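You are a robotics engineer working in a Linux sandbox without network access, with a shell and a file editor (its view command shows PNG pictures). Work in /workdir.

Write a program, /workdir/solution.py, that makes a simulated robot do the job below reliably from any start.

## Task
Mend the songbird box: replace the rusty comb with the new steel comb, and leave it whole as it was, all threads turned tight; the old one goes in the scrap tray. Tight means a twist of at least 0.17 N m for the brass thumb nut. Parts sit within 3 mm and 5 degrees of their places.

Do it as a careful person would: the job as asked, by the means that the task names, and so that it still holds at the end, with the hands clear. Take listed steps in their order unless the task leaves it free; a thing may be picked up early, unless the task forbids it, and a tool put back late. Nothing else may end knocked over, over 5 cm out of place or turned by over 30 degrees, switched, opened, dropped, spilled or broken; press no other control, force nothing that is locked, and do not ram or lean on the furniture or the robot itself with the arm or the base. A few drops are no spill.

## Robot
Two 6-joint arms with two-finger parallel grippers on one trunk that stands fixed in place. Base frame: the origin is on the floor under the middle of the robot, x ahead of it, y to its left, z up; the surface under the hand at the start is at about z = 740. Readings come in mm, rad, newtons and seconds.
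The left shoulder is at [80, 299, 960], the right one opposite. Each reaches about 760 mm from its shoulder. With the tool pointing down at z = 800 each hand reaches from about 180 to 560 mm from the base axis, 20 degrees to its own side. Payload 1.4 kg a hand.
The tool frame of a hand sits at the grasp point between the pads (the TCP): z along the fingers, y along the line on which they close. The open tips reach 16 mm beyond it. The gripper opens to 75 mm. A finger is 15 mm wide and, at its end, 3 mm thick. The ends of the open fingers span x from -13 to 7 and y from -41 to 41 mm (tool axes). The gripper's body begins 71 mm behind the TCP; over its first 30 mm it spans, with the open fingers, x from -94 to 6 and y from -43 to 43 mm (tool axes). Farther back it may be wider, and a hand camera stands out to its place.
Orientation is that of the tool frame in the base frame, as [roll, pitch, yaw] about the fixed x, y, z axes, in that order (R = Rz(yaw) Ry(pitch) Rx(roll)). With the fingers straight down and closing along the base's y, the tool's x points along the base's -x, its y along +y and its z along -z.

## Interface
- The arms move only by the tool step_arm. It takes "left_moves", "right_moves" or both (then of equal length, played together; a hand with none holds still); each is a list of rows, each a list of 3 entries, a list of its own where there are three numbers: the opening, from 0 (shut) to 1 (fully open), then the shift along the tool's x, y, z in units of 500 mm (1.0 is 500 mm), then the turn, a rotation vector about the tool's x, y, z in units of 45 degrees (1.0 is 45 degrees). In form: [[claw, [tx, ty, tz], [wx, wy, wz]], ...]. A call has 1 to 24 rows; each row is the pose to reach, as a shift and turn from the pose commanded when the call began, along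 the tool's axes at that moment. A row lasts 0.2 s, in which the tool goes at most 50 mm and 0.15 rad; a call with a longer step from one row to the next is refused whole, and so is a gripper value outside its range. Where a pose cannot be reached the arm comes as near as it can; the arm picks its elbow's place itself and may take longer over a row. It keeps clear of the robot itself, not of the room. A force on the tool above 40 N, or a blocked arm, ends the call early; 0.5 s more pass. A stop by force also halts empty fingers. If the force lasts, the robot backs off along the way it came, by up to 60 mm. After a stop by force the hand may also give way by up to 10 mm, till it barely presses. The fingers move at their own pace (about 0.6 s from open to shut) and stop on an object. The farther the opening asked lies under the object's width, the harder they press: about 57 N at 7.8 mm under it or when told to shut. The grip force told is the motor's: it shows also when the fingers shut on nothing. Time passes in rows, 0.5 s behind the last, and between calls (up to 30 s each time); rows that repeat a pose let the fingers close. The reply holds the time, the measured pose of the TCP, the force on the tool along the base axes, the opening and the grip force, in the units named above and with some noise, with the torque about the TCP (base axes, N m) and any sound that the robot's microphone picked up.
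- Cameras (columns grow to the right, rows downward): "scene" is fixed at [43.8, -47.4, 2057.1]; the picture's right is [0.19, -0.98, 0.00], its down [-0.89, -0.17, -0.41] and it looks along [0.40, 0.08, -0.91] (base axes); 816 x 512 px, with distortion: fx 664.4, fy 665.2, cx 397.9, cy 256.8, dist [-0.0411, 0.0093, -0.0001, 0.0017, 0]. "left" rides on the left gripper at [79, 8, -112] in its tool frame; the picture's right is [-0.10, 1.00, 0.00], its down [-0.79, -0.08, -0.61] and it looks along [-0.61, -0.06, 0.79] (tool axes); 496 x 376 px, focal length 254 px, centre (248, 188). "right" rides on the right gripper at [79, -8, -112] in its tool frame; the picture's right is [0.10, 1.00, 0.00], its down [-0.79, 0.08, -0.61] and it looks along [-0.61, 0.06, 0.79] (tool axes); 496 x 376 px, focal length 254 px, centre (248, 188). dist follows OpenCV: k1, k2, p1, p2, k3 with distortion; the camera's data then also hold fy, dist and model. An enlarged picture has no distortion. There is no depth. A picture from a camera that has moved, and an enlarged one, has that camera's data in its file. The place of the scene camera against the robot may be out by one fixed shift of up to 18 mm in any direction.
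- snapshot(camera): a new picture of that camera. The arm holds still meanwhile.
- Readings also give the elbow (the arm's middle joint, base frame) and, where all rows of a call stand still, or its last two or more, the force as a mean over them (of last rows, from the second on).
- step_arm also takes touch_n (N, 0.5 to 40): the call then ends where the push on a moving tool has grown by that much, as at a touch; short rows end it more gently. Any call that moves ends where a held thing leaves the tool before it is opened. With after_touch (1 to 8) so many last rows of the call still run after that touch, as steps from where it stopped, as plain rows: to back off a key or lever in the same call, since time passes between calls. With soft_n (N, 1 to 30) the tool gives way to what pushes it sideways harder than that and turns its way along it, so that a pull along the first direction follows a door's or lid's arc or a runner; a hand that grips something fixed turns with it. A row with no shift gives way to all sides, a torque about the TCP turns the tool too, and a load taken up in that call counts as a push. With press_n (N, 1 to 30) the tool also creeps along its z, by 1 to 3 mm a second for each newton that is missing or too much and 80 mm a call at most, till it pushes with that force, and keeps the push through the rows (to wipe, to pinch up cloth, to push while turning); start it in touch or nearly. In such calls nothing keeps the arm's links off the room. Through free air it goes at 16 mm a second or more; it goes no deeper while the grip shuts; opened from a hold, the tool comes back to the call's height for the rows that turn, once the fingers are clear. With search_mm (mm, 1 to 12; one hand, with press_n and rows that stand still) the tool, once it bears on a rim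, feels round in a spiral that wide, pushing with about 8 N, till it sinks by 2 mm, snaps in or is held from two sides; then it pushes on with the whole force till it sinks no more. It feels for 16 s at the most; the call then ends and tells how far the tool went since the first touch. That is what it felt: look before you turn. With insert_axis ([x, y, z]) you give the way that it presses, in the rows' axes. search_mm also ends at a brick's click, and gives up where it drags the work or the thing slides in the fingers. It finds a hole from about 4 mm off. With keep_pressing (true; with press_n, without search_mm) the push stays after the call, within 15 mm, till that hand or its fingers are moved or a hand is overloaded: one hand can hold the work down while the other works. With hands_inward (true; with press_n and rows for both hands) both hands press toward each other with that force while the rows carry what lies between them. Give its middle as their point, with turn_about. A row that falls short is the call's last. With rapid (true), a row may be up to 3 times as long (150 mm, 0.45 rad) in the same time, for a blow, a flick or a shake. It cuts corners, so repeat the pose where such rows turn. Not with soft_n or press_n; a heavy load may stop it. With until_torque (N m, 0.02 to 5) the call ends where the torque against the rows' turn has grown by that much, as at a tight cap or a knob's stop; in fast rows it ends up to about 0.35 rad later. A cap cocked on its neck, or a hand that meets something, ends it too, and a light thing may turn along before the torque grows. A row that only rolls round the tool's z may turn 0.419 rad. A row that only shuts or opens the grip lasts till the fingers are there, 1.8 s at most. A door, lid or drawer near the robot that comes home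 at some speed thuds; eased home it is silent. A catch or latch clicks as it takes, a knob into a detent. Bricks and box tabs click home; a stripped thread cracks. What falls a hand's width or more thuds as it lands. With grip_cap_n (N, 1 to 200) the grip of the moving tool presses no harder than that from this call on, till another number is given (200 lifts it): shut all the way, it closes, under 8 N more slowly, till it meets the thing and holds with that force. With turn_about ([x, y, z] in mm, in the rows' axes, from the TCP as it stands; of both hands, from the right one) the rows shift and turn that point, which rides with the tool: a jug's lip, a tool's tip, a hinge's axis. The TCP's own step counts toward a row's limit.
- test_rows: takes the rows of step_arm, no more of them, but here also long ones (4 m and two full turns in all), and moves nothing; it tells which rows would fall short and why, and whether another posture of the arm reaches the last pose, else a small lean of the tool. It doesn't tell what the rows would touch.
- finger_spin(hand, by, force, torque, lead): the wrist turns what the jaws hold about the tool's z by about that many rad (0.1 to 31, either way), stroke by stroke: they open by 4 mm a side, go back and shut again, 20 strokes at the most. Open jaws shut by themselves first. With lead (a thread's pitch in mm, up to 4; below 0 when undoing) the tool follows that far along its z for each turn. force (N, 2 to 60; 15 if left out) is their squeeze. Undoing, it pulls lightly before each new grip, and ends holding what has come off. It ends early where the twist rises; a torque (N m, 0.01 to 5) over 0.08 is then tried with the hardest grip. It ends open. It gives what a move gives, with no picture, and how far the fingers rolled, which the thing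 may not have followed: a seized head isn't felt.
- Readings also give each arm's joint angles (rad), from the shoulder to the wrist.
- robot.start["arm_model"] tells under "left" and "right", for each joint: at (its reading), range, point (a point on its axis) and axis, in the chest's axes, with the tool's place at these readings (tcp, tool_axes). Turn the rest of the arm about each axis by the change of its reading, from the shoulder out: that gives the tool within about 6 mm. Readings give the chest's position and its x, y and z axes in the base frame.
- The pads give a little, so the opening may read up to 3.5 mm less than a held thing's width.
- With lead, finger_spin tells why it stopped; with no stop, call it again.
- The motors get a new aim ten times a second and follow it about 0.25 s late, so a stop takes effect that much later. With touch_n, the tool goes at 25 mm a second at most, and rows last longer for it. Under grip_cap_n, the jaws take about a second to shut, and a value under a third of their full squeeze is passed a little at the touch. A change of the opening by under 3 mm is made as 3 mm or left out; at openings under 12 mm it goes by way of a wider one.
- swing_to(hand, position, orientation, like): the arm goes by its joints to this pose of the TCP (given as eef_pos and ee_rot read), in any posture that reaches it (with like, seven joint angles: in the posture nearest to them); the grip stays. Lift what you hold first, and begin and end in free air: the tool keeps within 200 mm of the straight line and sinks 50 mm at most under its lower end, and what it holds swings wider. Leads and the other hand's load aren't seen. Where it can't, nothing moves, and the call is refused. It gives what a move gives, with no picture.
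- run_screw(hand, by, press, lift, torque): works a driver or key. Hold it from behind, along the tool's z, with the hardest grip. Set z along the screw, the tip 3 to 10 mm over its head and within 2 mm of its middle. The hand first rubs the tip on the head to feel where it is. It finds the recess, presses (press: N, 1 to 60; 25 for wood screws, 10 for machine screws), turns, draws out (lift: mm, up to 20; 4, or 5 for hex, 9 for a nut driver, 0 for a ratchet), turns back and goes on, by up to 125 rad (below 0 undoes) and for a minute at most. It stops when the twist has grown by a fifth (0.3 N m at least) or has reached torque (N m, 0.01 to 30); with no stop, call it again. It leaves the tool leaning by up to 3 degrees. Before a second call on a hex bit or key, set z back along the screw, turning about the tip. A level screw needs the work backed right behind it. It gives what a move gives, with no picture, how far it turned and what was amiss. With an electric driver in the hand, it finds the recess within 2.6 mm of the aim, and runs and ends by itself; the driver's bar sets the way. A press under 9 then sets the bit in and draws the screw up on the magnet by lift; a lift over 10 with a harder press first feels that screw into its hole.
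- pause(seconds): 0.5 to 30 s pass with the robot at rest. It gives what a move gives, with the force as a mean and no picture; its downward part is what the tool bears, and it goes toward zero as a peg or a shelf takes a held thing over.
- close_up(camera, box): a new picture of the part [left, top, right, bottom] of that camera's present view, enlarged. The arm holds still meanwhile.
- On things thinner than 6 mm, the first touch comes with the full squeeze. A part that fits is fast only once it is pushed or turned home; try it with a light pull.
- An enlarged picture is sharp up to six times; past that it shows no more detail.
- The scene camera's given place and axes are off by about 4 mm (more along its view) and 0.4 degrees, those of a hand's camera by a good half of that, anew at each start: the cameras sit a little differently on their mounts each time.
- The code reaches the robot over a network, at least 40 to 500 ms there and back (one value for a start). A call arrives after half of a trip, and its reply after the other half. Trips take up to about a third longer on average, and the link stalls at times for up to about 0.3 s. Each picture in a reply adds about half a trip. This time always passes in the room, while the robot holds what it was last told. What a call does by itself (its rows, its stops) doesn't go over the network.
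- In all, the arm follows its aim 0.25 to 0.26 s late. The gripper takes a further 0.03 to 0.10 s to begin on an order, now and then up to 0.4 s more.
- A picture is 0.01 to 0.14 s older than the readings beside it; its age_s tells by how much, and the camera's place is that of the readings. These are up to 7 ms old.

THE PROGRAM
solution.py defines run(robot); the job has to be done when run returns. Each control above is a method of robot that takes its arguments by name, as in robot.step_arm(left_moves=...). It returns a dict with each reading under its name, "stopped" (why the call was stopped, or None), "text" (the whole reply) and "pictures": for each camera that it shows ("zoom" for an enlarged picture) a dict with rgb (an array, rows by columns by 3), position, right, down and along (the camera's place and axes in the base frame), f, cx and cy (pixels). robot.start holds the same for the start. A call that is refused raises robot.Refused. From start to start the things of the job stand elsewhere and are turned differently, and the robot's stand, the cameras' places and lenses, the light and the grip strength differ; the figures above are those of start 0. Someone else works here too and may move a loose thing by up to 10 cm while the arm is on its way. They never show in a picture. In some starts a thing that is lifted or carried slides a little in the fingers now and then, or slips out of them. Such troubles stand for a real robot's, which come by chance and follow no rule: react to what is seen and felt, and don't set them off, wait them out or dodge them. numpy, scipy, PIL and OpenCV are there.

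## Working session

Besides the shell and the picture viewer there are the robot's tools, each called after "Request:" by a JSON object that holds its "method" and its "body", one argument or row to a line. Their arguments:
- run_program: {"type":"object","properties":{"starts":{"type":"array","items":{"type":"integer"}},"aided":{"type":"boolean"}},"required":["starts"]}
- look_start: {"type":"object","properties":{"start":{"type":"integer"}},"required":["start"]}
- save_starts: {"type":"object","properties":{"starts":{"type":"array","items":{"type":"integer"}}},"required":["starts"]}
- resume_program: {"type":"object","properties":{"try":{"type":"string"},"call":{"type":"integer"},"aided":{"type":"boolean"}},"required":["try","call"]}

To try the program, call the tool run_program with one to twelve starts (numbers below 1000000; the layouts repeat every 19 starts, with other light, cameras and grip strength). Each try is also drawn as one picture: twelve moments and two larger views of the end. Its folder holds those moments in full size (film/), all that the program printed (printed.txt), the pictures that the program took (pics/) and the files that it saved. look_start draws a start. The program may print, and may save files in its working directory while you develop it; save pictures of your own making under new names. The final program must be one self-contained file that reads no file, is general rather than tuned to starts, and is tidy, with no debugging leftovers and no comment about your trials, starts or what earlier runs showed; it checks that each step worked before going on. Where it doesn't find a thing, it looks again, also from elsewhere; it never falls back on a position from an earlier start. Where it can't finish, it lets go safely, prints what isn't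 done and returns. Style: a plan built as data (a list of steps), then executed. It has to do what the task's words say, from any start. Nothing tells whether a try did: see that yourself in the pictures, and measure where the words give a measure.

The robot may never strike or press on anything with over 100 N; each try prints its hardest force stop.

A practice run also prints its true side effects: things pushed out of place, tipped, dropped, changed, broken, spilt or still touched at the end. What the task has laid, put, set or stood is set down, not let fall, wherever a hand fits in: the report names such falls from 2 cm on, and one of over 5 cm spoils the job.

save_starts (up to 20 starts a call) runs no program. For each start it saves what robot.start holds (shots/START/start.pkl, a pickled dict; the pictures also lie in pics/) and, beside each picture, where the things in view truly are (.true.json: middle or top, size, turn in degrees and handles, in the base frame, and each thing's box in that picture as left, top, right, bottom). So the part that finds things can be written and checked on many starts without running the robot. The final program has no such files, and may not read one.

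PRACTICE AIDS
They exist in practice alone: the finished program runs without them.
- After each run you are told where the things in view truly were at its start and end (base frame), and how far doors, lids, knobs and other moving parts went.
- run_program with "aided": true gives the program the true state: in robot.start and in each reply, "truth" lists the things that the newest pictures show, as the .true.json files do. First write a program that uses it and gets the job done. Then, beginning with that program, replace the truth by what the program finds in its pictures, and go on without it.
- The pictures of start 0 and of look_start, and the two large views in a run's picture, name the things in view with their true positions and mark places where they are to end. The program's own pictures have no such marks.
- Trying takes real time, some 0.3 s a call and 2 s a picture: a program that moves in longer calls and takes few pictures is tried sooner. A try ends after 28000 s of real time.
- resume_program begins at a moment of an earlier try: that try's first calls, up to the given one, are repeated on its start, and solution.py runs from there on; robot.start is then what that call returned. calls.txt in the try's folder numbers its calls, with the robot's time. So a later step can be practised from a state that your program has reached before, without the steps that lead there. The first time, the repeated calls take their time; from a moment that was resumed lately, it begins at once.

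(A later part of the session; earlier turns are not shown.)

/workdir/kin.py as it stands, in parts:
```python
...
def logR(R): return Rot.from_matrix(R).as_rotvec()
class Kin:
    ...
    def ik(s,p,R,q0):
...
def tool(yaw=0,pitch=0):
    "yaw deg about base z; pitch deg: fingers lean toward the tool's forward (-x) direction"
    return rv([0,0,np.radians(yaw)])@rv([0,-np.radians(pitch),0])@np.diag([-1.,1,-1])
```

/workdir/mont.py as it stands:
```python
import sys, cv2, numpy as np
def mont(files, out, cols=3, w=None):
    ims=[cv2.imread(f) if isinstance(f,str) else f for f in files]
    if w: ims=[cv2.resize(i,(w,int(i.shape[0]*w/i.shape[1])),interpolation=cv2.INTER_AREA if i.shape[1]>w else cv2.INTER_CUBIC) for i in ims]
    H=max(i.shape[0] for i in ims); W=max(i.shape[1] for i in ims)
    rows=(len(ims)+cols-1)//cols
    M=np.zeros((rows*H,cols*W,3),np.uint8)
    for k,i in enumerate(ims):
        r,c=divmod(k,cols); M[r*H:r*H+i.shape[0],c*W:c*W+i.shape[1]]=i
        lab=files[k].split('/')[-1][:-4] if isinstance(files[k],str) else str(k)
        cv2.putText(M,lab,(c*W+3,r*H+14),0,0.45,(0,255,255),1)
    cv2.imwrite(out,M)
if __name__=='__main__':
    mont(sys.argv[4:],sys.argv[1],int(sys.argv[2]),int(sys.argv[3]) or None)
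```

View /workdir/v/a.png

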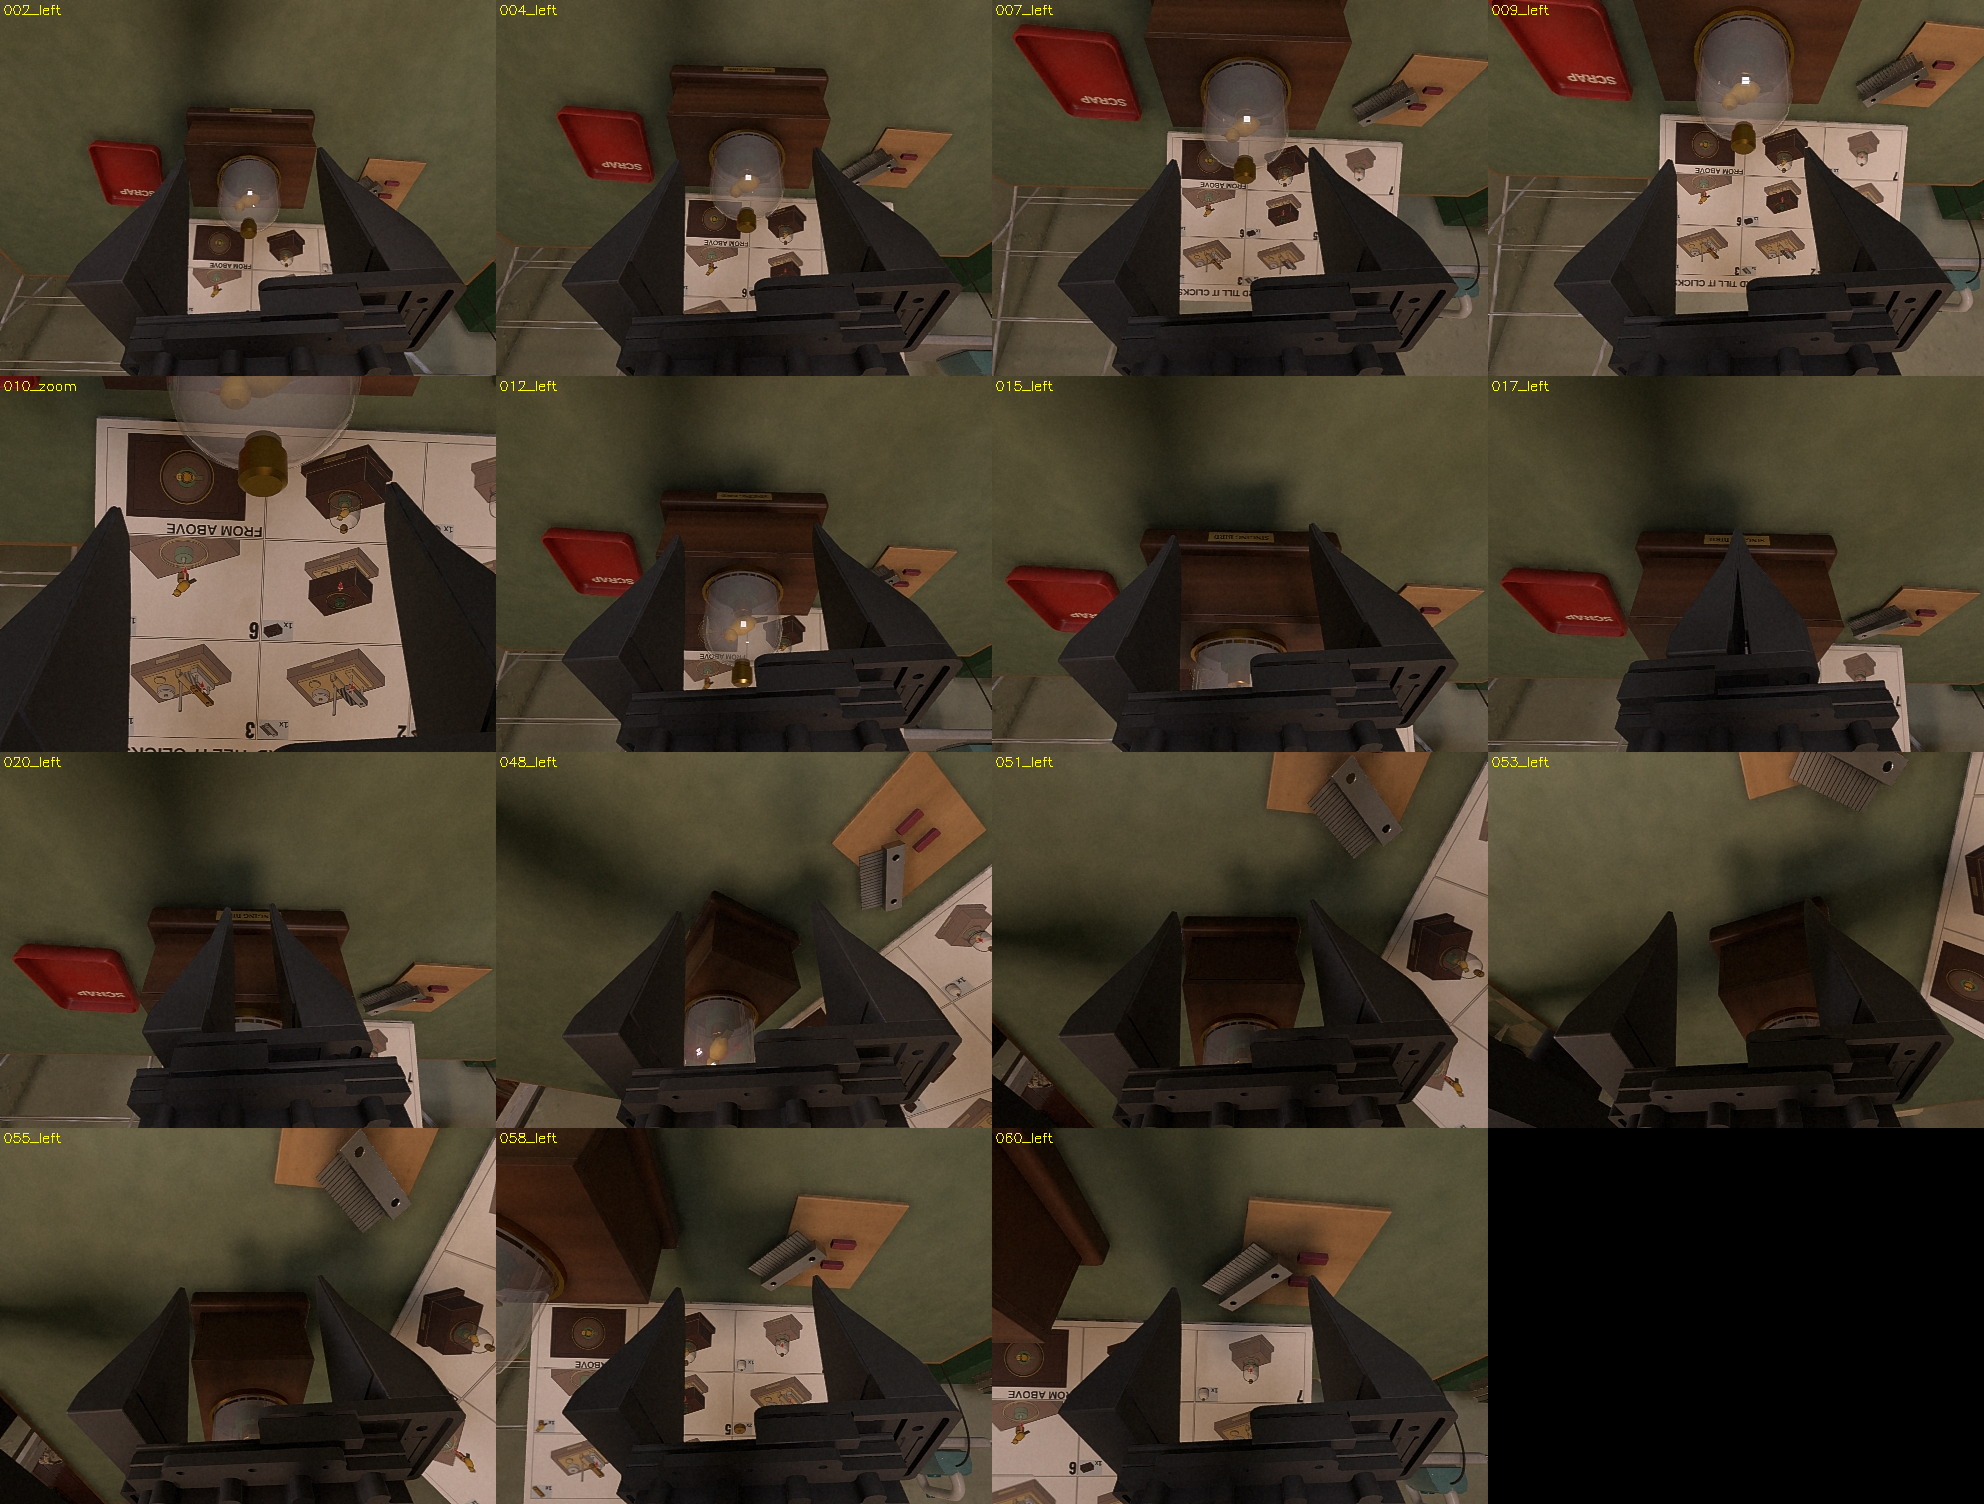

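```bash
cd /workdir
cat > dev.py <<'EOF'
import json,glob,pickle,numpy as np,cv2
from kin import *
from mont import mont
class Cam:
    def __init__(s,d):
        s.p=np.array(d['position'],float); s.R=Rot.from_matrix(np.array([d['right'],d['down'],d['along']]).T).as_matrix()
        s.f=d['f']; s.c=np.array([d['cx'],d['cy']])
    def proj(s,P):
        X=(np.atleast_2d(P)-s.p)@s.R
        return X[:,:2]/X[:,2:]*s.f+s.c
def load(f):
    return cv2.imread(f), Cam(json.load(open(f[:-4]+'.json')))
def boxe(c,sx,sy,z0,z1):
    P=[[c[0]+a*sx/2,c[1]+b*sy/2] for a,b in((-1,-1),(1,-1),(1,1),(-1,1))]
    E=[]
    for i in range(4):
        a,b=P[i],P[(i+1)%4]
        E+= [[a+[z0],b+[z0]],[a+[z1],b+[z1]],[a+[z0],a+[z1]]]
    return np.array(E,float)
def circ(c,r,z,n=24):
    a=np.linspace(0,2*np.pi,n+1); P=np.c_[c[0]+r*np.cos(a),c[1]+r*np.sin(a),np.full(n+1,z)]
    return np.stack([P[:-1],P[1:]],1)
def draw(im,cam,E,col=(0,255,0),k=1):
    for a,b in E:
        if min((np.array([a,b])-cam.p)@cam.R[:,2])<5: continue
        u=(cam.proj([a,b])*k-0.5)*16
        cv2.line(im,tuple(u[0].astype(int)),tuple(u[1].astype(int)),col,1,cv2.LINE_AA,4)
def bright(im,g=0.6): return (255*(im/255.)**g).astype(np.uint8)
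EOF
python3 - <<'EOF'
from dev import *
ims=[]
for n in ['002','004','009','012','048','055']:
    im,cam=load(f'runs/004_start0/pics/{n}_left.png')
    im=bright(im)
    c=[530,190]
    draw(im,cam,np.vstack([boxe(c,128,186,740,766),boxe(c,106,164,766,834),circ(c,38,834),circ(c,8,930)]))
    ims.append(im)
mont(ims,'v/a.png',3)
EOF
```

```text
(no output)
```

View /workdir/v/a.png

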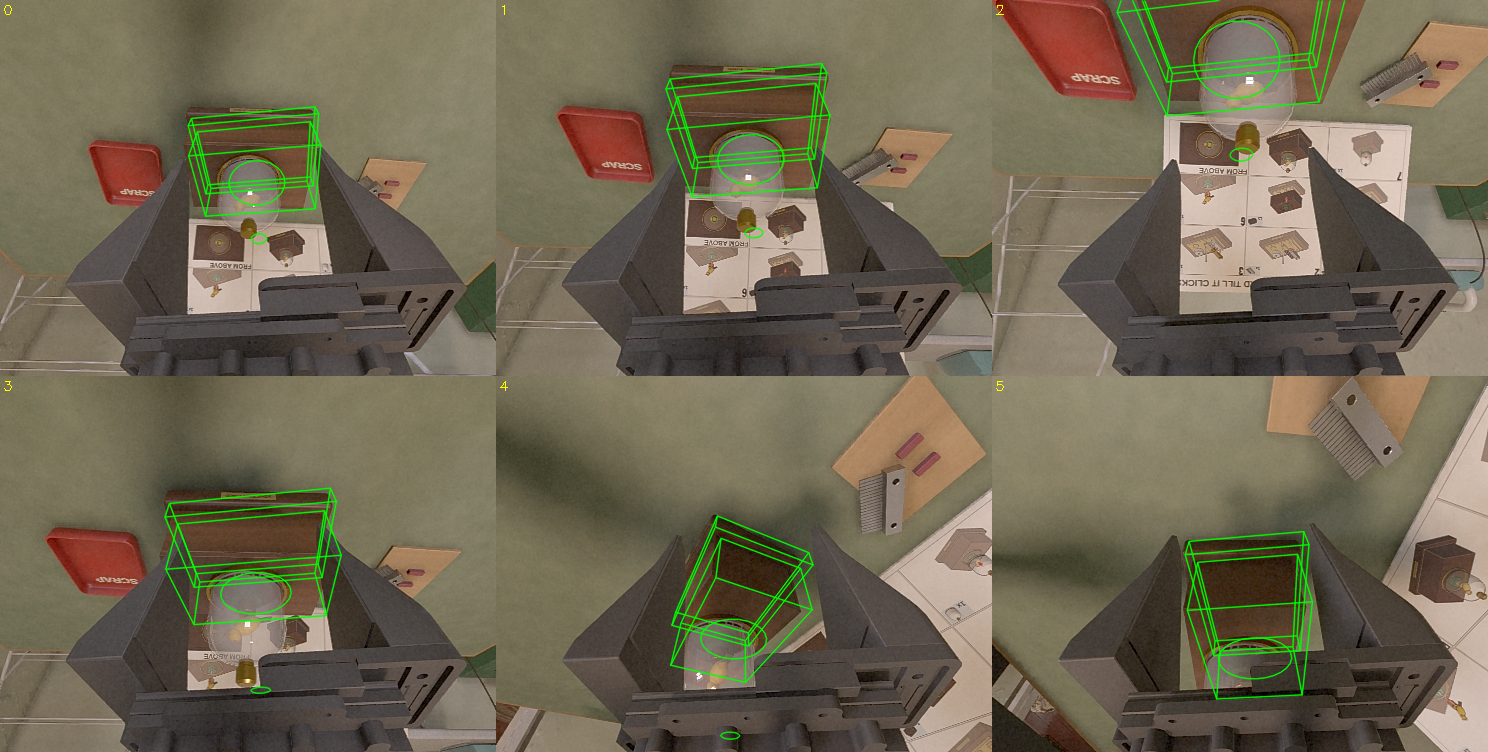

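```bash
cd /workdir; cat > exp2.py <<'EOF'
import pickle, time, os
LOG=[]
def keep(name,kw,r,extra=None):
    d={k:v for k,v in r.items() if k not in('pictures',)}
    d['pics']=r.get('pictures',{})
    LOG.append((name,kw,d,extra))
class Drv:
    def __init__(s,robot,side='left'):
        s.robot=robot; st=robot.start; s.side=side
        s.cp=np.array(st[side+'_eef_pos']); s.cR=Rot.from_euler('xyz',st[side+'_ee_rot']).as_matrix(); s.claw=1.0
        keep('start',{},st)
    def go(s,p,R=None,claw=None,speed=35,hold=2,**kw):
        p=np.array(p,float)
        if R is None: R=s.cR
        if claw is not None: s.claw=claw
        d=s.cR.T@(p-s.cp); w=logR(s.cR.T@R)
        n=max(1,int(np.ceil(max(np.linalg.norm(d)/speed,np.linalg.norm(w)/0.13))))
        n=min(n,24-hold)
        rows=[[s.claw,list(d*f/500),list(w*f/(np.pi/4))] for f in list(np.arange(1,n+1)/n)+[1]*hold]
        r=s.robot.step_arm(**{s.side+'_moves':rows},**kw)
        s.cp,s.cR=p,R
        mp=np.array(r[s.side+'_eef_pos']); mR=Rot.from_euler('xyz',r[s.side+'_ee_rot']).as_matrix()
        print('go',np.round(p),'err',np.round(mp-p,1),np.round(np.degrees(logR(mR@R.T)),1),'F',r[s.side+'_contact_force'],'w',r[s.side+'_gripper_width'],r['stopped'],r['t'])
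        keep('go',dict(p=p,R=R),r)
        return r
    def snap(s,cam=None):
        r=s.robot.snapshot(camera=cam or s.side); keep('snap',{},r); return r
    def zoom(s,box,cam=None):
        r=s.robot.close_up(camera=cam or s.side,box=box); keep('zoom',dict(box=box),r); return r
def aimed(b,yaw,pitch,dist,side=0):
    R=tool(yaw,pitch)
    cam=np.array(b)-dist*(R@np.array([-0.42,-0.06,0.9]))
    return cam-R@np.array([79,8,-112]),R
def run(robot):
    st=robot.start
    K=Kin(st['arm_model']['left']); D=Drv(robot)
    b=[x for x in st['truth'] if x['name']=='songbird box'][0]['centre']
    bx,by=b[0],b[1]
    D.go([330,400,1000],tool(0,0))
    D.go([330,480,900],tool(0,0))
    for c in (1,0.6,0.3,0):
        D.go([330,480,900],claw=c,hold=5); D.snap(); D.zoom([160,120,336,253])
    D.go([330,400,1000],tool(0,0),claw=0)
    rng=np.random.default_rng(1)
    seq=[(0,10,300),(0,20,260),(0,30,260),(0,40,300),(0,20,260),(0,10,300),(-20,10,280),(-40,10,280),(-60,10,280),(-80,10,280),(-100,10,280),(-80,10,280),(-60,10,280),(-40,10,280),(-20,10,280),(0,10,280),(20,10,280),(40,10,280),(60,10,280),(40,10,280),(20,10,280),(0,10,280),(0,30,360),(-40,30,360),(30,30,360),(0,10,300)]
    for y,p,d in seq:
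        P,R=aimed([bx,by,800],y,p,d+40)
        q,e=K.ik(P,R,[0,0.8,1,1,1.57,0])
        if e>0.5: print('skip',y,p,d); continue
        D.go(P,R); D.snap()
    pickle.dump(LOG,open('log.pkl','wb'))
EOF
cat kin.py exp2.py > solution.py; python3 - <<'EOF'
exec(open('solution.py').read())
for y,p,d in [(0,10,300),(0,20,260),(0,30,260),(0,40,300),(-60,10,280),(-100,10,280),(60,10,280),(0,30,360)]: print(y,p,d,np.round(aimed([530,190,800],y,p,d+40)[0]))
EOF
```

```text
0 10 300 [433. 202. 980.]
0 20 260 [432. 200. 932.]
0 30 260 [410. 200. 913.]
0 40 300 [356. 202. 908.]
-60 10 280 [497. 269. 964.]
-100 10 280 [556. 272. 964.]
60 10 280 [478. 122. 964.]
0 30 360 [329. 206. 970.]
```

Request:
{"method": "run_program", "body": {
  "starts": [0,1,4,9],
  "aided": true
}}

```text
start 0: the program ran to its end; ended at 61 s after 59 calls; force stops 0; side effects: none; picture: runs/005_start0/film.png
truly, at the start (base frame, mm): songbird box middle [530.0, 190.0, 800.0], turned -90.0 degrees; steel comb middle [621.0, 390.0, 752.0], turned -130.0 degrees; walnut cover middle [530.0, 190.0, 808.0], turned -90.0 degrees; clear dome middle [530.0, 190.0, 882.0], turned -90.0 degrees; yellow bird middle [530.0, 194.0, 871.0], turned -90.0 degrees; scrap tray top [592.0, -16.0, 744.0], turned -95.0 degrees; scrap tray middle [592.0, -16.0, 751.0], turned -95.0 degrees
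truly, at the end (base frame, mm): songbird box middle [530.0, 190.0, 800.0], turned -90.0 degrees; steel comb middle [621.0, 390.0, 752.0], turned -130.0 degrees; walnut cover middle [530.0, 190.0, 808.0], turned -90.0 degrees; clear dome middle [530.0, 190.0, 882.0], turned -90.0 degrees; yellow bird middle [530.0, 194.0, 871.0], turned -90.0 degrees; scrap tray top [592.0, -16.0, 744.0], turned -95.0 degrees; scrap tray middle [592.0, -16.0, 751.0], turned -95.0 degrees; spares board middle [611.0, 437.0, 746.0], turned -94.0 degrees; songbird leaflet middle [809.0, 266.0, 873.0], turned -92.0 degrees
-0.9, -0.1] w 75.1 None 5.6
go [330. 480. 900.] err [0.8 1.  1.5] [0.3 0.1 0.1] F [-0.6, -1.2, -0.4] w 45.1 None 8.3
go [330. 480. 900.] err [1.1 0.3 1.3] [0.  0.  0.1] F [-0.2, -0.7, 1.2] w 22.9 None 10.9
go [330. 480. 900.] err [1.3 0.3 0.6] [ 0.1 -0.1  0.1] F [-0.4, 0.3, 0.6] w 0.0 None 13.6
go [ 330.  400. 1000.] err [ 0.4  1.2 -1.6] [-0.1  0.1  0.1] F [-0.8, 0.2, -0.9] w 0.0 None 16.1
go [433. 202. 980.] err [-1.1 -0.9  0.8] [-0.2  0.2 -0.2] F [-1.0, 1.0, -0.4] w 0.0 None 18.6
go [432. 200. 932.] err [ 1.3  1.  -1.2] [-0.2  0.1 -0.1] F [2.6, 0.3, 0.2] w 0.0 None 20.3
go [410. 200. 913.] err [1.  0.6 0.9] [-0.3  0.3 -0.3] F [1.2, -0.1, -0.4] w 0.0 None 22.1
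go [356. 202. 908.] err [2.1 0.6 1.4] [-0.1  0.3 -0.1] F [1.2, 0.5, 1.1] w 0.0 None 23.9
go [432. 200. 932.] err [-1.7  0.6  0. ] [ 0.2 -0.1  0. ] F [-2.6, 0.3, -1.0] w 0.0 None 25.8
go [433. 202. 980.] err [-2.1  0.3  0.7] [0.1 0.2 0.1] F [-2.6, -0.2, -1.1] w 0.0 None 27.6
go [454. 230. 964.] err [-0.9 -0.   0.7] [-0.   0.2  0. ] F [-2.2, -1.1, -1.0] w 0.0 None 29.5
go [472. 253. 964.] err [0.1 0.2 0.5] [0.3 0.  0. ] F [-1.6, 0.4, -1.0] w 0.0 None 31.5
go [497. 269. 964.] err [ 0.2 -1.4 -0.3] [ 0.2 -0.2 -0.1] F [-2.0, -0.6, -1.1] w 0.0 None 33.5
skip -80 10 280
skip -100 10 280
skip -80 10 280
go [497. 269. 964.] err [ 0.3 -1.4 -0.3] [ 0.2 -0.2 -0.1] F [-1.9, -0.2, 0.2] w 0.0 None 35.0
go [472. 253. 964.] err [ 0.5  0.3 -2. ] [-0.2  0.1 -0.2] F [2.3, 0.1, 0.2] w 0.0 None 37.0
go [454. 230. 964.] err [ 0.4 -0.1 -2.8] [-0.3  0.5 -0.2] F [-0.7, -0.7, -1.4] w 0.0 None 39.0
go [445. 201. 964.] err [-0.1  0.  -2.1] [-0.1  0.2 -0. ] F [0.9, -1.4, 0.1] w 0.0 None 40.9
go [446. 171. 964.] err [0.3 0.6 0.4] [-0.  -0.2 -0.1] F [-0.3, -0.2, -0.1] w 0.0 None 42.9
go [458. 144. 964.] err [-0.7  0.1  1.5] [-0.1 -0.1 -0.1] F [-2.0, 1.7, -1.3] w 0.0 None 44.9
skip 60 10 280
go [458. 144. 964.] err [-0.7  0.1  1.5] [-0.1 -0.1 -0.1] F [-2.0, 1.1, -2.1] w 0.0 None 46.4
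go [446. 171. 964.] err [-0.3 -0.5 -0.9] [ 0.1  0.3 -0.1] F [1.7, -1.0, 0.2] w 0.0 None 48.4
go [445. 201. 964.] err [ 0.2 -0.9 -1.1] [0.  0.2 0.1] F [1.3, -0.6, -1.0] w 0.0 None 50.4
go [329. 206. 970.] err [-0.1 -0.5 -0.4] [-0.1  0.4 -0.1] F [0.9, 0.6, 0.8] w 0.0 None 52.5
go [386. 332. 970.] err [-2.2 -1.  -1. ] [ 0.2 -0.2  0. ] F [-0.7, -0.8, -0.8] w 0.0 None 55.1
go [348. 103. 970.] err [-0.8  1.1 -1.1] [-0.  -0.1 -0. ] F [-1.3, 0.8, -0.2] w 0.0 None 58.4
go [433. 202. 980.] err [-0.4  2.  -0.4] [ 0.3 -0.3  0.1] F [-2.4, 0.2, -0.2] w 0.0 None 60.8

start 1: the program ran to its end; ended at 67 s after 59 calls; force stops 0; side effects: none; picture: runs/005_start1/film.png
truly, at the start (base frame, mm): songbird box middle [530.0, 140.0, 800.0], turned -90.0 degrees; steel comb middle [655.0, 306.0, 746.0], turned 74.0 degrees; walnut cover middle [530.0, 140.0, 808.0], turned -90.0 degrees; clear dome middle [530.0, 140.0, 882.0], turned -90.0 degrees; yellow bird middle [530.0, 144.0, 871.0], turned -90.0 degrees; scrap tray top [610.0, -45.0, 744.0], turned -93.0 degrees; scrap tray middle [610.0, -45.0, 751.0], turned -93.0 degrees
truly, at the end (base frame, mm): songbird box middle [530.0, 140.0, 800.0], turned -90.0 degrees; steel comb middle [655.0, 306.0, 746.0], turned 74.0 degrees; walnut cover middle [530.0, 140.0, 808.0], turned -90.0 degrees; clear dome middle [530.0, 140.0, 882.0], turned -90.0 degrees; yellow bird middle [530.0, 144.0, 871.0], turned -90.0 degrees; scrap tray top [610.0, -45.0, 744.0], turned -93.0 degrees; spares board middle [573.0, 370.0, 746.0], turned -110.0 degrees; scrap tray middle [610.0, -45.0, 751.0], turned -93.0 degrees; songbird leaflet middle [822.0, 211.0, 873.0], turned -91.0 degrees
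0.3] w 75.0 None 6.0
go [330. 480. 900.] err [1.5 1.6 1.9] [0.3 0.  0.1] F [1.1, -0.3, -0.7] w 44.9 None 8.9
go [330. 480. 900.] err [1.4 1.6 1.9] [0.3 0.  0.1] F [0.7, 0.8, 0.0] w 23.0 None 11.9
go [330. 480. 900.] err [1.5 1.3 1.9] [0.2 0.  0.1] F [0.1, -0.7, -0.4] w 0.0 None 14.8
go [ 330.  400. 1000.] err [-1.5 -0.6 -0.8] [-0.   0.3  0.1] F [0.2, -0.4, -1.0] w 0.0 None 17.6
go [433. 152. 980.] err [-0.5  2.5  2.2] [-0.3 -0.3  0. ] F [-2.2, 0.5, -1.1] w 0.0 None 20.3
go [432. 150. 932.] err [ 0.   4.2 -1.2] [-0.1  0.3 -0.1] F [1.9, -1.1, 0.5] w 0.0 None 22.3
go [410. 150. 913.] err [-1.2  3.5 -2.1] [-0.   0.5 -0.1] F [1.5, -0.4, 0.8] w 0.0 None 24.2
go [356. 152. 908.] err [-2.6  3.8 -1. ] [-0.1  0.3 -0.1] F [1.1, -0.6, -1.1] w 0.0 None 26.2
go [432. 150. 932.] err [-2.8  2.   1.1] [-0.2 -0.1 -0.2] F [-1.7, 0.6, -0.1] w 0.0 None 28.4
go [433. 152. 980.] err [-3.9  0.3 -0.4] [-0.2 -0.3  0.1] F [-2.2, -0.1, -1.1] w 0.0 None 30.3
go [454. 180. 964.] err [-3.1  0.1 -1. ] [ 0.4 -0.1  0.1] F [-2.2, 0.9, -0.6] w 0.0 None 32.5
go [472. 203. 964.] err [-0.6  1.7  2.8] [-0.2 -0.4 -0. ] F [-2.2, 0.5, -1.5] w 0.0 None 34.6
go [497. 219. 964.] err [ 0.8 -0.2  2.4] [ 0.2 -0.3 -0. ] F [-2.2, 0.3, -1.1] w 0.0 None 36.8
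skip -80 10 280
skip -100 10 280
skip -80 10 280
go [497. 219. 964.] err [ 0.8 -0.2  2.5] [ 0.2 -0.3 -0. ] F [-1.7, 1.3, -0.9] w 0.0 None 38.6
go [472. 203. 964.] err [-0.2  1.7 -1.1] [-0.   0.3 -0.1] F [-1.5, 0.0, 0.5] w 0.0 None 40.7
go [454. 180. 964.] err [ 1.   0.2 -2. ] [-0.4  0.4 -0.2] F [2.8, -0.6, 0.6] w 0.0 None 42.9
go [445. 151. 964.] err [ 0.9  0.  -0.6] [-0.   0.1 -0.1] F [-1.7, 1.5, -1.4] w 0.0 None 45.0
go [446. 121. 964.] err [1.5 0.8 2.3] [-0.4 -0.2  0.1] F [0.2, 1.6, 0.1] w 0.0 None 47.1
go [458.  94. 964.] err [ 7.8 -1.7  2. ] [-0.9 -1.7 -0. ] F [-0.8, 0.9, -0.8] w 0.0 None 49.3
skip 60 10 280
go [458.  94. 964.] err [ 7.8 -1.7  2. ] [-0.9 -1.7 -0. ] F [-1.0, 0.9, -0.3] w 0.0 None 51.0
go [446. 121. 964.] err [ 1.4  0.2 -1.7] [0.4 0.2 0.4] F [3.0, -1.0, 0.4] w 0.0 None 53.2
go [445. 151. 964.] err [-0.9 -0.1 -3.5] [ 0.5  0.2 -0.1] F [0.1, -0.6, -0.3] w 0.0 None 55.4
go [329. 156. 970.] err [-0.9  0.1 -3.8] [-0.1  0.4  0.2] F [0.1, -1.1, 0.6] w 0.0 None 57.8
go [386. 282. 970.] err [-0.1  0.6 -1.2] [-0.3 -0.2  0.3] F [-0.8, 0.0, -0.9] w 0.0 None 60.5
go [348.  53. 970.] err [-1.  -1.4 -0.8] [-0.1 -0.2 -0.1] F [-1.9, 1.3, -0.3] w 0.0 None 64.1
go [433. 152. 980.] err [ 0.6 -1.9  1.7] [-0.1 -0.4  0.4] F [-1.9, 1.0, -1.1] w 0.0 None 66.6

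start 4: the program ran to its end; ended at 87 s after 65 calls; force stops 0; side effects: none; picture: runs/005_start4/film.png
truly, at the start (base frame, mm): songbird box middle [480.0, 190.0, 800.0], turned -90.0 degrees; steel comb middle [519.0, 401.0, 752.0], turned 47.0 degrees; walnut cover middle [480.0, 190.0, 808.0], turned -90.0 degrees; clear dome middle [480.0, 190.0, 882.0], turned -90.0 degrees; yellow bird middle [480.0, 194.0, 871.0], turned -90.0 degrees; scrap tray top [565.0, -21.0, 744.0], turned -86.0 degrees; scrap tray middle [565.0, -21.0, 751.0], turned -86.0 degrees; spares board middle [553.0, 435.0, 746.0], turned -61.0 degrees
truly, at the end (base frame, mm): songbird box middle [480.0, 190.0, 800.0], turned -90.0 degrees; steel comb middle [519.0, 401.0, 752.0], turned 47.0 degrees; walnut cover middle [480.0, 190.0, 808.0], turned -90.0 degrees; clear dome middle [480.0, 190.0, 882.0], turned -90.0 degrees; yellow bird middle [480.0, 194.0, 871.0], turned -90.0 degrees; scrap tray top [565.0, -21.0, 744.0], turned -86.0 degrees; scrap tray middle [565.0, -21.0, 751.0], turned -86.0 degrees; spares board middle [553.0, 435.0, 746.0], turned -61.0 degrees; songbird leaflet middle [762.0, 173.0, 873.0], turned -86.0 degrees
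 [ 0.  -0.1  0.1] F [0.4, -0.2, 0.4] w 0.0 None 16.7
go [ 330.  400. 1000.] err [ 0.6 -0.1 -2.3] [-0.1  0.1 -0. ] F [0.0, 0.2, -0.4] w 0.0 None 20.1
go [383. 202. 980.] err [-1.1 -1.5 -1.2] [-0.4 -0.  -0.4] F [-0.7, 0.5, -0.4] w 0.0 None 22.7
go [382. 200. 932.] err [ 2.  -0.3 -0.4] [-0.   0.3  0. ] F [1.4, -0.5, 0.4] w 0.0 None 25.1
go [360. 200. 913.] err [ 2.  -0.6  0.3] [-0.1  0.2  0. ] F [2.4, -1.0, 1.3] w 0.0 None 27.5
go [306. 202. 908.] err [ 2.5 -0.8  1.2] [-0.4 -0.2 -0.1] F [0.9, -0.1, -0.2] w 0.0 None 29.8
go [382. 200. 932.] err [-2.3  1.   0.1] [-0.1 -0.2  0.3] F [-1.5, 0.4, 0.6] w 0.0 None 32.4
go [383. 202. 980.] err [-1.7 -0.1  0.4] [ 0.1 -0.3 -0.1] F [-1.0, -0.1, -0.5] w 0.0 None 34.8
go [404. 230. 964.] err [-1.  -0.3  2. ] [ 0.1 -0.4  0.2] F [0.0, 0.2, 0.6] w 0.0 None 37.3
go [422. 253. 964.] err [-1.  -0.2  0.1] [ 0.2 -0.3  0.3] F [-1.3, 0.8, -0.6] w 0.0 None 39.9
go [447. 269. 964.] err [ 0.1 -0.6  0.8] [ 0.2 -0.4  0. ] F [-2.6, 0.2, 0.1] w 0.0 None 42.4
go [476. 276. 964.] err [-0.2  0.2  0.2] [-0.1 -0.2 -0. ] F [-1.4, -0.1, -0.4] w 0.0 None 45.1
skip -100 10 280
go [476. 276. 964.] err [-0.2  0.2  0.2] [-0.1 -0.2 -0. ] F [-0.8, 0.1, -1.0] w 0.0 None 47.3
go [447. 269. 964.] err [ 1.  -0.  -2.8] [-0.   0.2 -0. ] F [1.5, -0.1, 2.2] w 0.0 None 49.9
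go [422. 253. 964.] err [ 0.8 -0.1 -1.6] [-0.3  0.3 -0.3] F [2.2, 0.0, 0.9] w 0.0 None 52.4
go [404. 230. 964.] err [ 0.6  1.  -0.9] [-0.3  0.2 -0.2] F [0.5, -0.1, 0.0] w 0.0 None 55.0
go [395. 201. 964.] err [ 0.9 -0.6 -0.5] [-0.1  0.2 -0. ] F [-0.2, -0.4, -0.2] w 0.0 None 57.5
go [396. 171. 964.] err [-0.8  0.7  0.2] [-0.1 -0.1 -0.2] F [-1.1, -0.2, -0.2] w 0.0 None 60.1
go [408. 144. 964.] err [-0.4  1.4  0.3] [-0.3 -0.   0. ] F [0.3, 1.5, -0.1] w 0.0 None 62.6
go [428. 122. 964.] err [0.1 1.4 0.6] [-0.2 -0.3  0. ] F [-1.2, -0.2, -0.7] w 0.0 None 65.2
go [408. 144. 964.] err [ 0.9 -0.6 -1. ] [ 0.2 -0.1  0.3] F [1.1, -1.5, 0.2] w 0.0 None 67.7
go [396. 171. 964.] err [ 0.7 -0.3 -1.5] [0.4 0.1 0.1] F [2.0, -0.4, 0.0] w 0.0 None 70.4
go [395. 201. 964.] err [ 0.8  0.4 -1.4] [ 0.2 -0.1 -0.1] F [2.0, -1.4, -0.1] w 0.0 None 73.2
go [279. 206. 970.] err [ 3.8 -1.9  1.6] [-0.5 -0.4 -0.4] F [1.8, 0.3, 0.2] w 0.0 None 75.9
go [336. 332. 970.] err [-1.4 -0.2 -0.1] [-0.3 -0.   0. ] F [-0.1, -0.1, -1.0] w 0.0 None 79.0
go [298. 103. 970.] err [ 0.7  2.6 -2.3] [-0.3 -0.1 -0. ] F [-1.0, 1.0, 0.0] w 0.0 None 83.0
go [383. 202. 980.] err [-0.4  0.   0.8] [ 0.  -0.3  0.1] F [-0.4, -0.8, 0.3] w 0.0 None 86.0

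start 9: the program ran to its end; ended at 60 s after 65 calls; force stops 0; side effects: none; picture: runs/005_start9/film.png
truly, at the start (base frame, mm): songbird box middle [480.0, 240.0, 800.0], turned -90.0 degrees; steel comb middle [636.0, 504.0, 752.0], turned 59.0 degrees; walnut cover middle [480.0, 240.0, 808.0], turned -90.0 degrees; clear dome middle [480.0, 240.0, 882.0], turned -90.0 degrees; yellow bird middle [480.0, 244.0, 871.0], turned -90.0 degrees; scrap tray top [567.0, 57.0, 744.0], turned -102.0 degrees; scrap tray middle [567.0, 57.0, 751.0], turned -102.0 degrees; spares board middle [587.0, 465.0, 746.0], turned -114.0 degrees
truly, at the end (base frame, mm): songbird box middle [480.0, 240.0, 800.0], turned -90.0 degrees; steel comb middle [636.0, 504.0, 752.0], turned 59.0 degrees; walnut cover middle [480.0, 240.0, 808.0], turned -90.0 degrees; clear dome middle [480.0, 240.0, 882.0], turned -90.0 degrees; yellow bird middle [480.0, 244.0, 871.0], turned -90.0 degrees; scrap tray top [567.0, 57.0, 744.0], turned -102.0 degrees; scrap tray middle [567.0, 57.0, 751.0], turned -102.0 degrees; spares board middle [587.0, 465.0, 746.0], turned -114.0 degrees; songbird leaflet middle [776.0, 155.0, 873.0], turned -89.0 degrees
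rr [ 0.1 -0.4  0.5] [0.1 0.  0.2] F [1.4, -0.3, -0.3] w 0.0 None 11.9
go [ 330.  400. 1000.] err [-1.   1.1 -2.6] [-0.1  0.2  0.1] F [-0.4, 0.8, -0.5] w 0.0 None 14.0
go [383. 252. 980.] err [-2.5 -1.3  1.8] [-0.3  0.3  0. ] F [-0.6, -0.6, -1.1] w 0.0 None 16.0
go [382. 250. 932.] err [ 2.  -0.5  0.4] [ 0.   0.1 -0.2] F [0.8, 0.4, 0.5] w 0.0 None 17.8
go [360. 250. 913.] err [ 0.8 -0.7  1.8] [ 0.  -0.  -0.1] F [0.6, -0.1, 0.1] w 0.0 None 19.4
go [306. 252. 908.] err [ 2.8 -0.3  0.4] [-0.  -0.2 -0.4] F [1.9, 0.3, 0.2] w 0.0 None 20.9
go [382. 250. 932.] err [-1.4 -0.3 -1.1] [0.2 0.  0.2] F [-2.6, 0.2, -1.1] w 0.0 None 22.6
go [383. 252. 980.] err [-1.  -0.1  0.6] [ 0.3 -0.3  0.1] F [-2.1, 0.5, -0.9] w 0.0 None 24.2
go [404. 280. 964.] err [ 0.6  0.9 -1. ] [ 0.3 -0.1  0. ] F [1.1, -0.5, 0.1] w 0.0 None 25.9
go [422. 303. 964.] err [0.5 0.2 0.4] [ 0.2 -0.3  0. ] F [-1.8, -0.7, -0.4] w 0.0 None 27.6
go [447. 319. 964.] err [-0.8 -0.9 -0.1] [ 0.3 -0.1  0. ] F [-0.3, 0.5, 0.5] w 0.0 None 29.4
go [476. 326. 964.] err [-1.1 -2.1 -0.7] [ 0.1 -0.3  0.3] F [-2.0, -0.3, 0.1] w 0.0 None 31.1
skip -100 10 280
go [476. 326. 964.] err [-1.1 -2.1 -0.7] [ 0.1 -0.3  0.3] F [-1.8, -0.4, -0.6] w 0.0 None 32.5
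go [447. 319. 964.] err [ 0.5  0.2 -2.6] [-0.1  0.2 -0.1] F [2.0, 0.6, 0.5] w 0.0 None 34.2
go [422. 303. 964.] err [ 0.   1.1 -1.2] [-0.2  0.  -0.1] F [1.6, 0.1, 0.5] w 0.0 None 36.0
go [404. 280. 964.] err [ 0.4 -0.7 -0.2] [-0.3  0.4 -0. ] F [1.0, -0.2, -0.1] w 0.0 None 37.7
go [395. 251. 964.] err [ 1.1 -0.3 -0.4] [0.1 0.1 0.1] F [-0.4, 0.0, -0.8] w 0.0 None 39.4
go [396. 221. 964.] err [ 0.1 -0.9  0.2] [-0.3 -0.2 -0.4] F [-1.9, 0.9, -0.5] w 0.0 None 41.1
go [408. 194. 964.] err [0.5 0.  1. ] [-0.3 -0.2 -0.4] F [-1.4, 1.3, -0.8] w 0.0 None 42.9
go [428. 172. 964.] err [-1.6  0.8  1.2] [-0.3 -0.1 -0.2] F [-2.0, -0.1, -1.3] w 0.0 None 44.6
go [408. 194. 964.] err [-0.4 -1.4 -1.2] [ 0.2 -0.1 -0.1] F [1.3, -1.1, -0.2] w 0.0 None 46.4
go [396. 221. 964.] err [-0.3 -0.1  0.2] [0.1 0.3 0.2] F [2.0, -0.6, 0.1] w 0.0 None 48.1
go [395. 251. 964.] err [ 0.2 -1.5 -2.3] [0.4 0.  0.2] F [1.3, -1.2, 0.0] w 0.0 None 49.8
go [279. 256. 970.] err [0.9 0.  0.8] [-0.  -0.3  0. ] F [1.6, -0.1, 1.2] w 0.0 None 51.8
go [336. 382. 970.] err [-1.  -0.2 -0.2] [ 0.3 -0.1  0.1] F [-0.7, -1.3, -0.6] w 0.0 None 54.3
go [298. 153. 970.] err [-1.4 -0.1  0.8] [0.2 0.2 0.2] F [-0.5, 1.6, -1.4] w 0.0 None 57.4
go [383. 252. 980.] err [-0.2 -0.2  2. ] [ 0.2 -0.1  0.5] F [-1.0, 0.7, 0.0] w 0.0 None 59.6
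```

```bash
cd /workdir
python3 - <<'EOF'
from dev import *
L=pickle.load(open('runs/005_start0/log.pkl','rb'))
S=[l for l in L if l[0] in('snap','zoom')]
ims=[bright(list(l[2]['pics'].values())[0]['rgb'][:,:,::-1],0.5) for l in S[:8]]
mont([cv2.resize(ims[0],None,fx=2,fy=2),cv2.resize(ims[4],None,fx=2,fy=2)],'v/a.png',2)
mont([ims[1],ims[5],ims[7]],'v/b.png',3)
print([ {k:v for k,v in list(l[2]['pics'].values())[0].items() if k in('f','cx','cy')} for l in S[:2]])
EOF
```

```text
[{'f': 253.8, 'cx': 248.0, 'cy': 188.0}, {'f': 715.1, 'cx': 248.0, 'cy': 192.2}]
```

View /workdir/v/a.png

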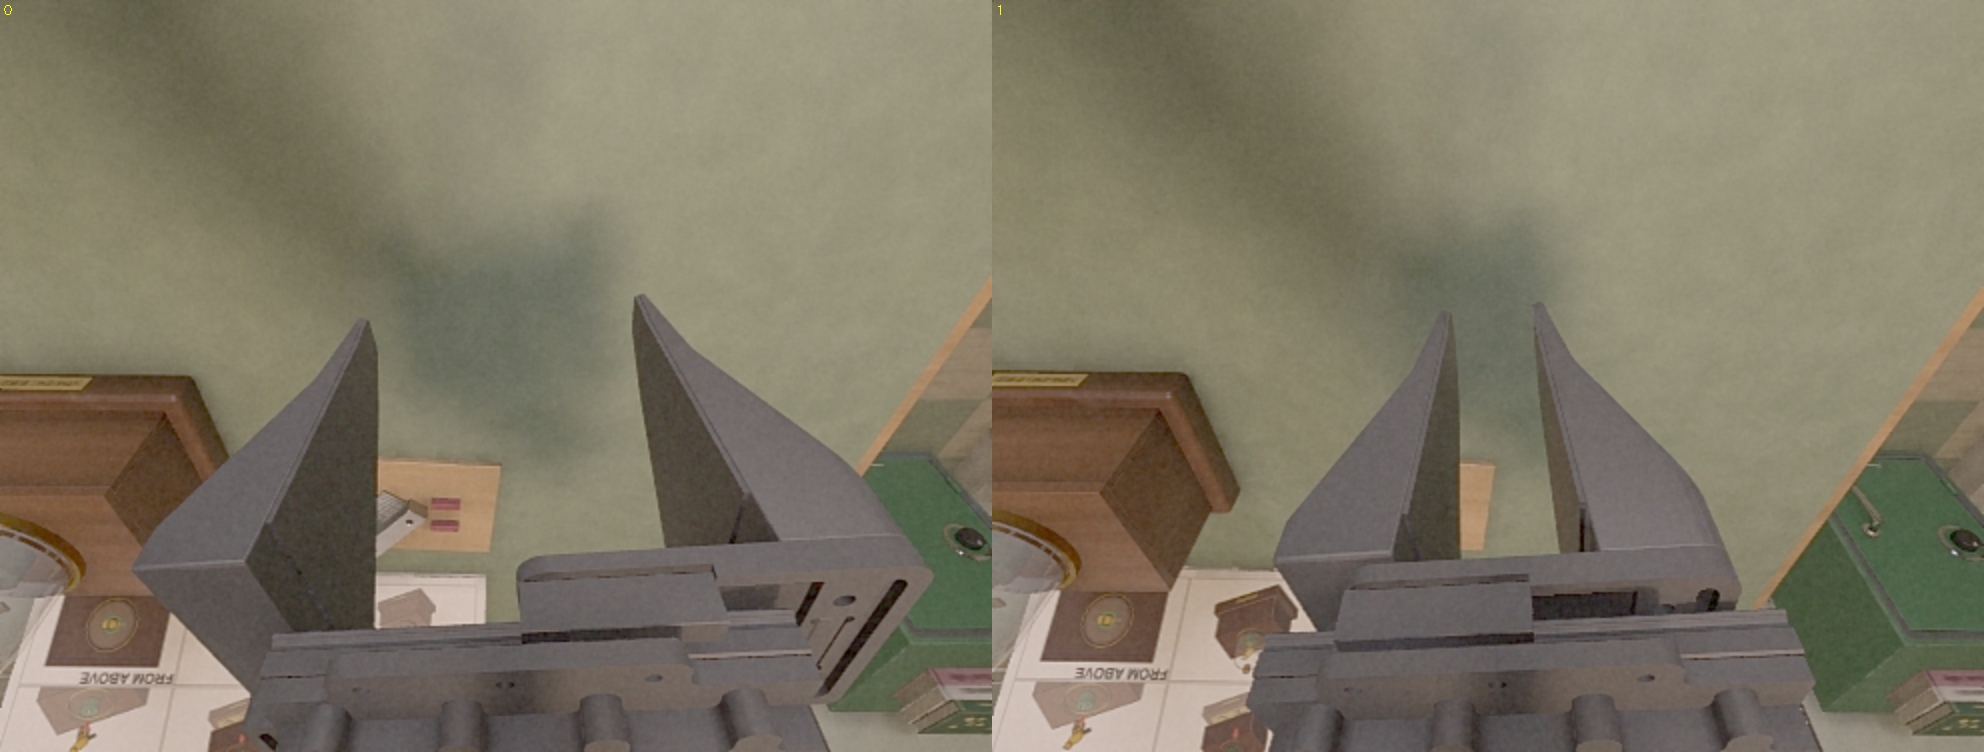

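View /workdir/v/b.png

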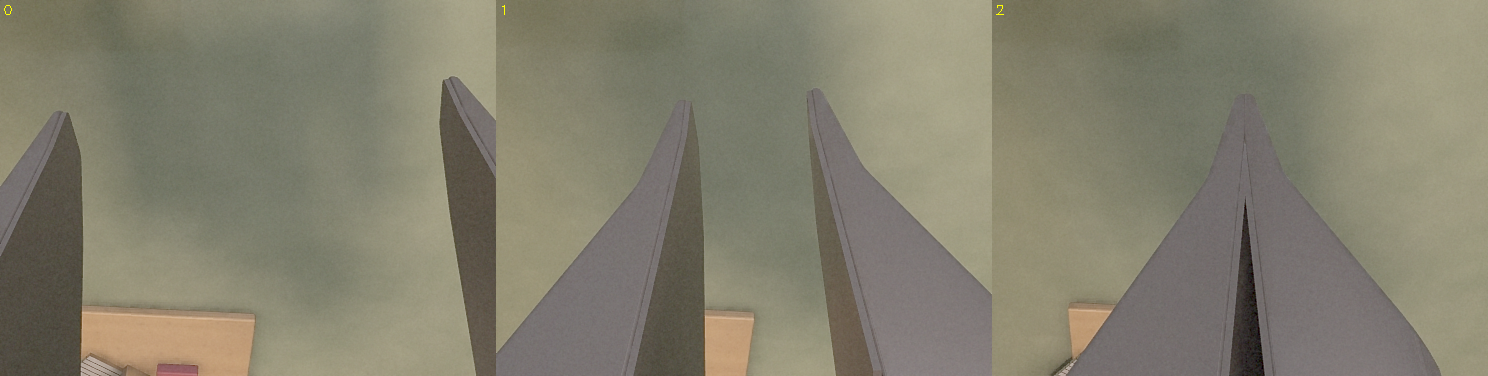

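```bash
cd /workdir; python3 - <<'EOF'
from dev import *
from scipy.optimize import least_squares
L=pickle.load(open('runs/005_start0/log.pkl','rb'))
S=[l for l in L if l[0] in('snap','zoom')]
r=S[0][2]; c=Cam(r['pics']['left']); R=Rot.from_euler('xyz',r['left_ee_rot']).as_matrix()
p=R.T@(c.p-r['left_eef_pos']); Rc=R.T@c.R
print(p,Rc)
for l in S[:30:4]:
    r=l[2]; c=Cam(list(r['pics'].values())[0]); R=Rot.from_euler('xyz',r['left_ee_rot']).as_matrix()
    print(np.round(R.T@(c.p-r['left_eef_pos']),2), np.round(np.degrees(logR(R.T@c.R@Rc.T)),2))
Z=lambda u,v:((u-248)/715.1,(v-192.2)/715.1)
F=lambda u,v:((u/2-248)/253.8,(v/2-188)/253.8)
obs={'A':[(-1,75.1,Z(68,113)),(1,75.1,Z(444,80)),(-1,22.9,Z(195,101)),(1,22.9,Z(313,91))],
'B':[(-1,75.1,Z(81,157)),(1,75.1,Z(440,124))],
'C':[(-1,75.1,F(247,562)),(-1,22.9,F(400,555))],
'D':[(-1,22.9,Z(141,188)),(1,22.9,Z(367,168)),(-1,0,Z(217,180)),(1,0,Z(291,175))],
'E':[(-1,75.1,F(157,528)),(1,75.1,F(890,508)),(-1,22.9,F(294,522)),(1,22.9,F(708,497))],
'F':[(-1,75.1,F(134,570)),(-1,22.9,F(283,562))],
'G':[(-1,75.1,F(374,560)),(1,75.1,F(666,548))],
'H':[(1,75.1,F(518,565)),(1,22.9,F(1347-992,574))],
}
for k,o in obs.items():
    def res(x):
        out=[]
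        for s,w,uv in o:
            X=(np.array([x[0],s*(w/2+x[1]),x[2]])-p)@Rc
            out+=list((X[:2]/X[2]-uv)*254)
        return out
    s=least_squares(res,[0,0,0]); print(k,np.round(s.x,1),np.round(s.fun,1))
EOF
```

```text
Traceback (most recent call last):
  File "<stdin>", line 5, in <module>
KeyError: 'left_ee_rot'
```

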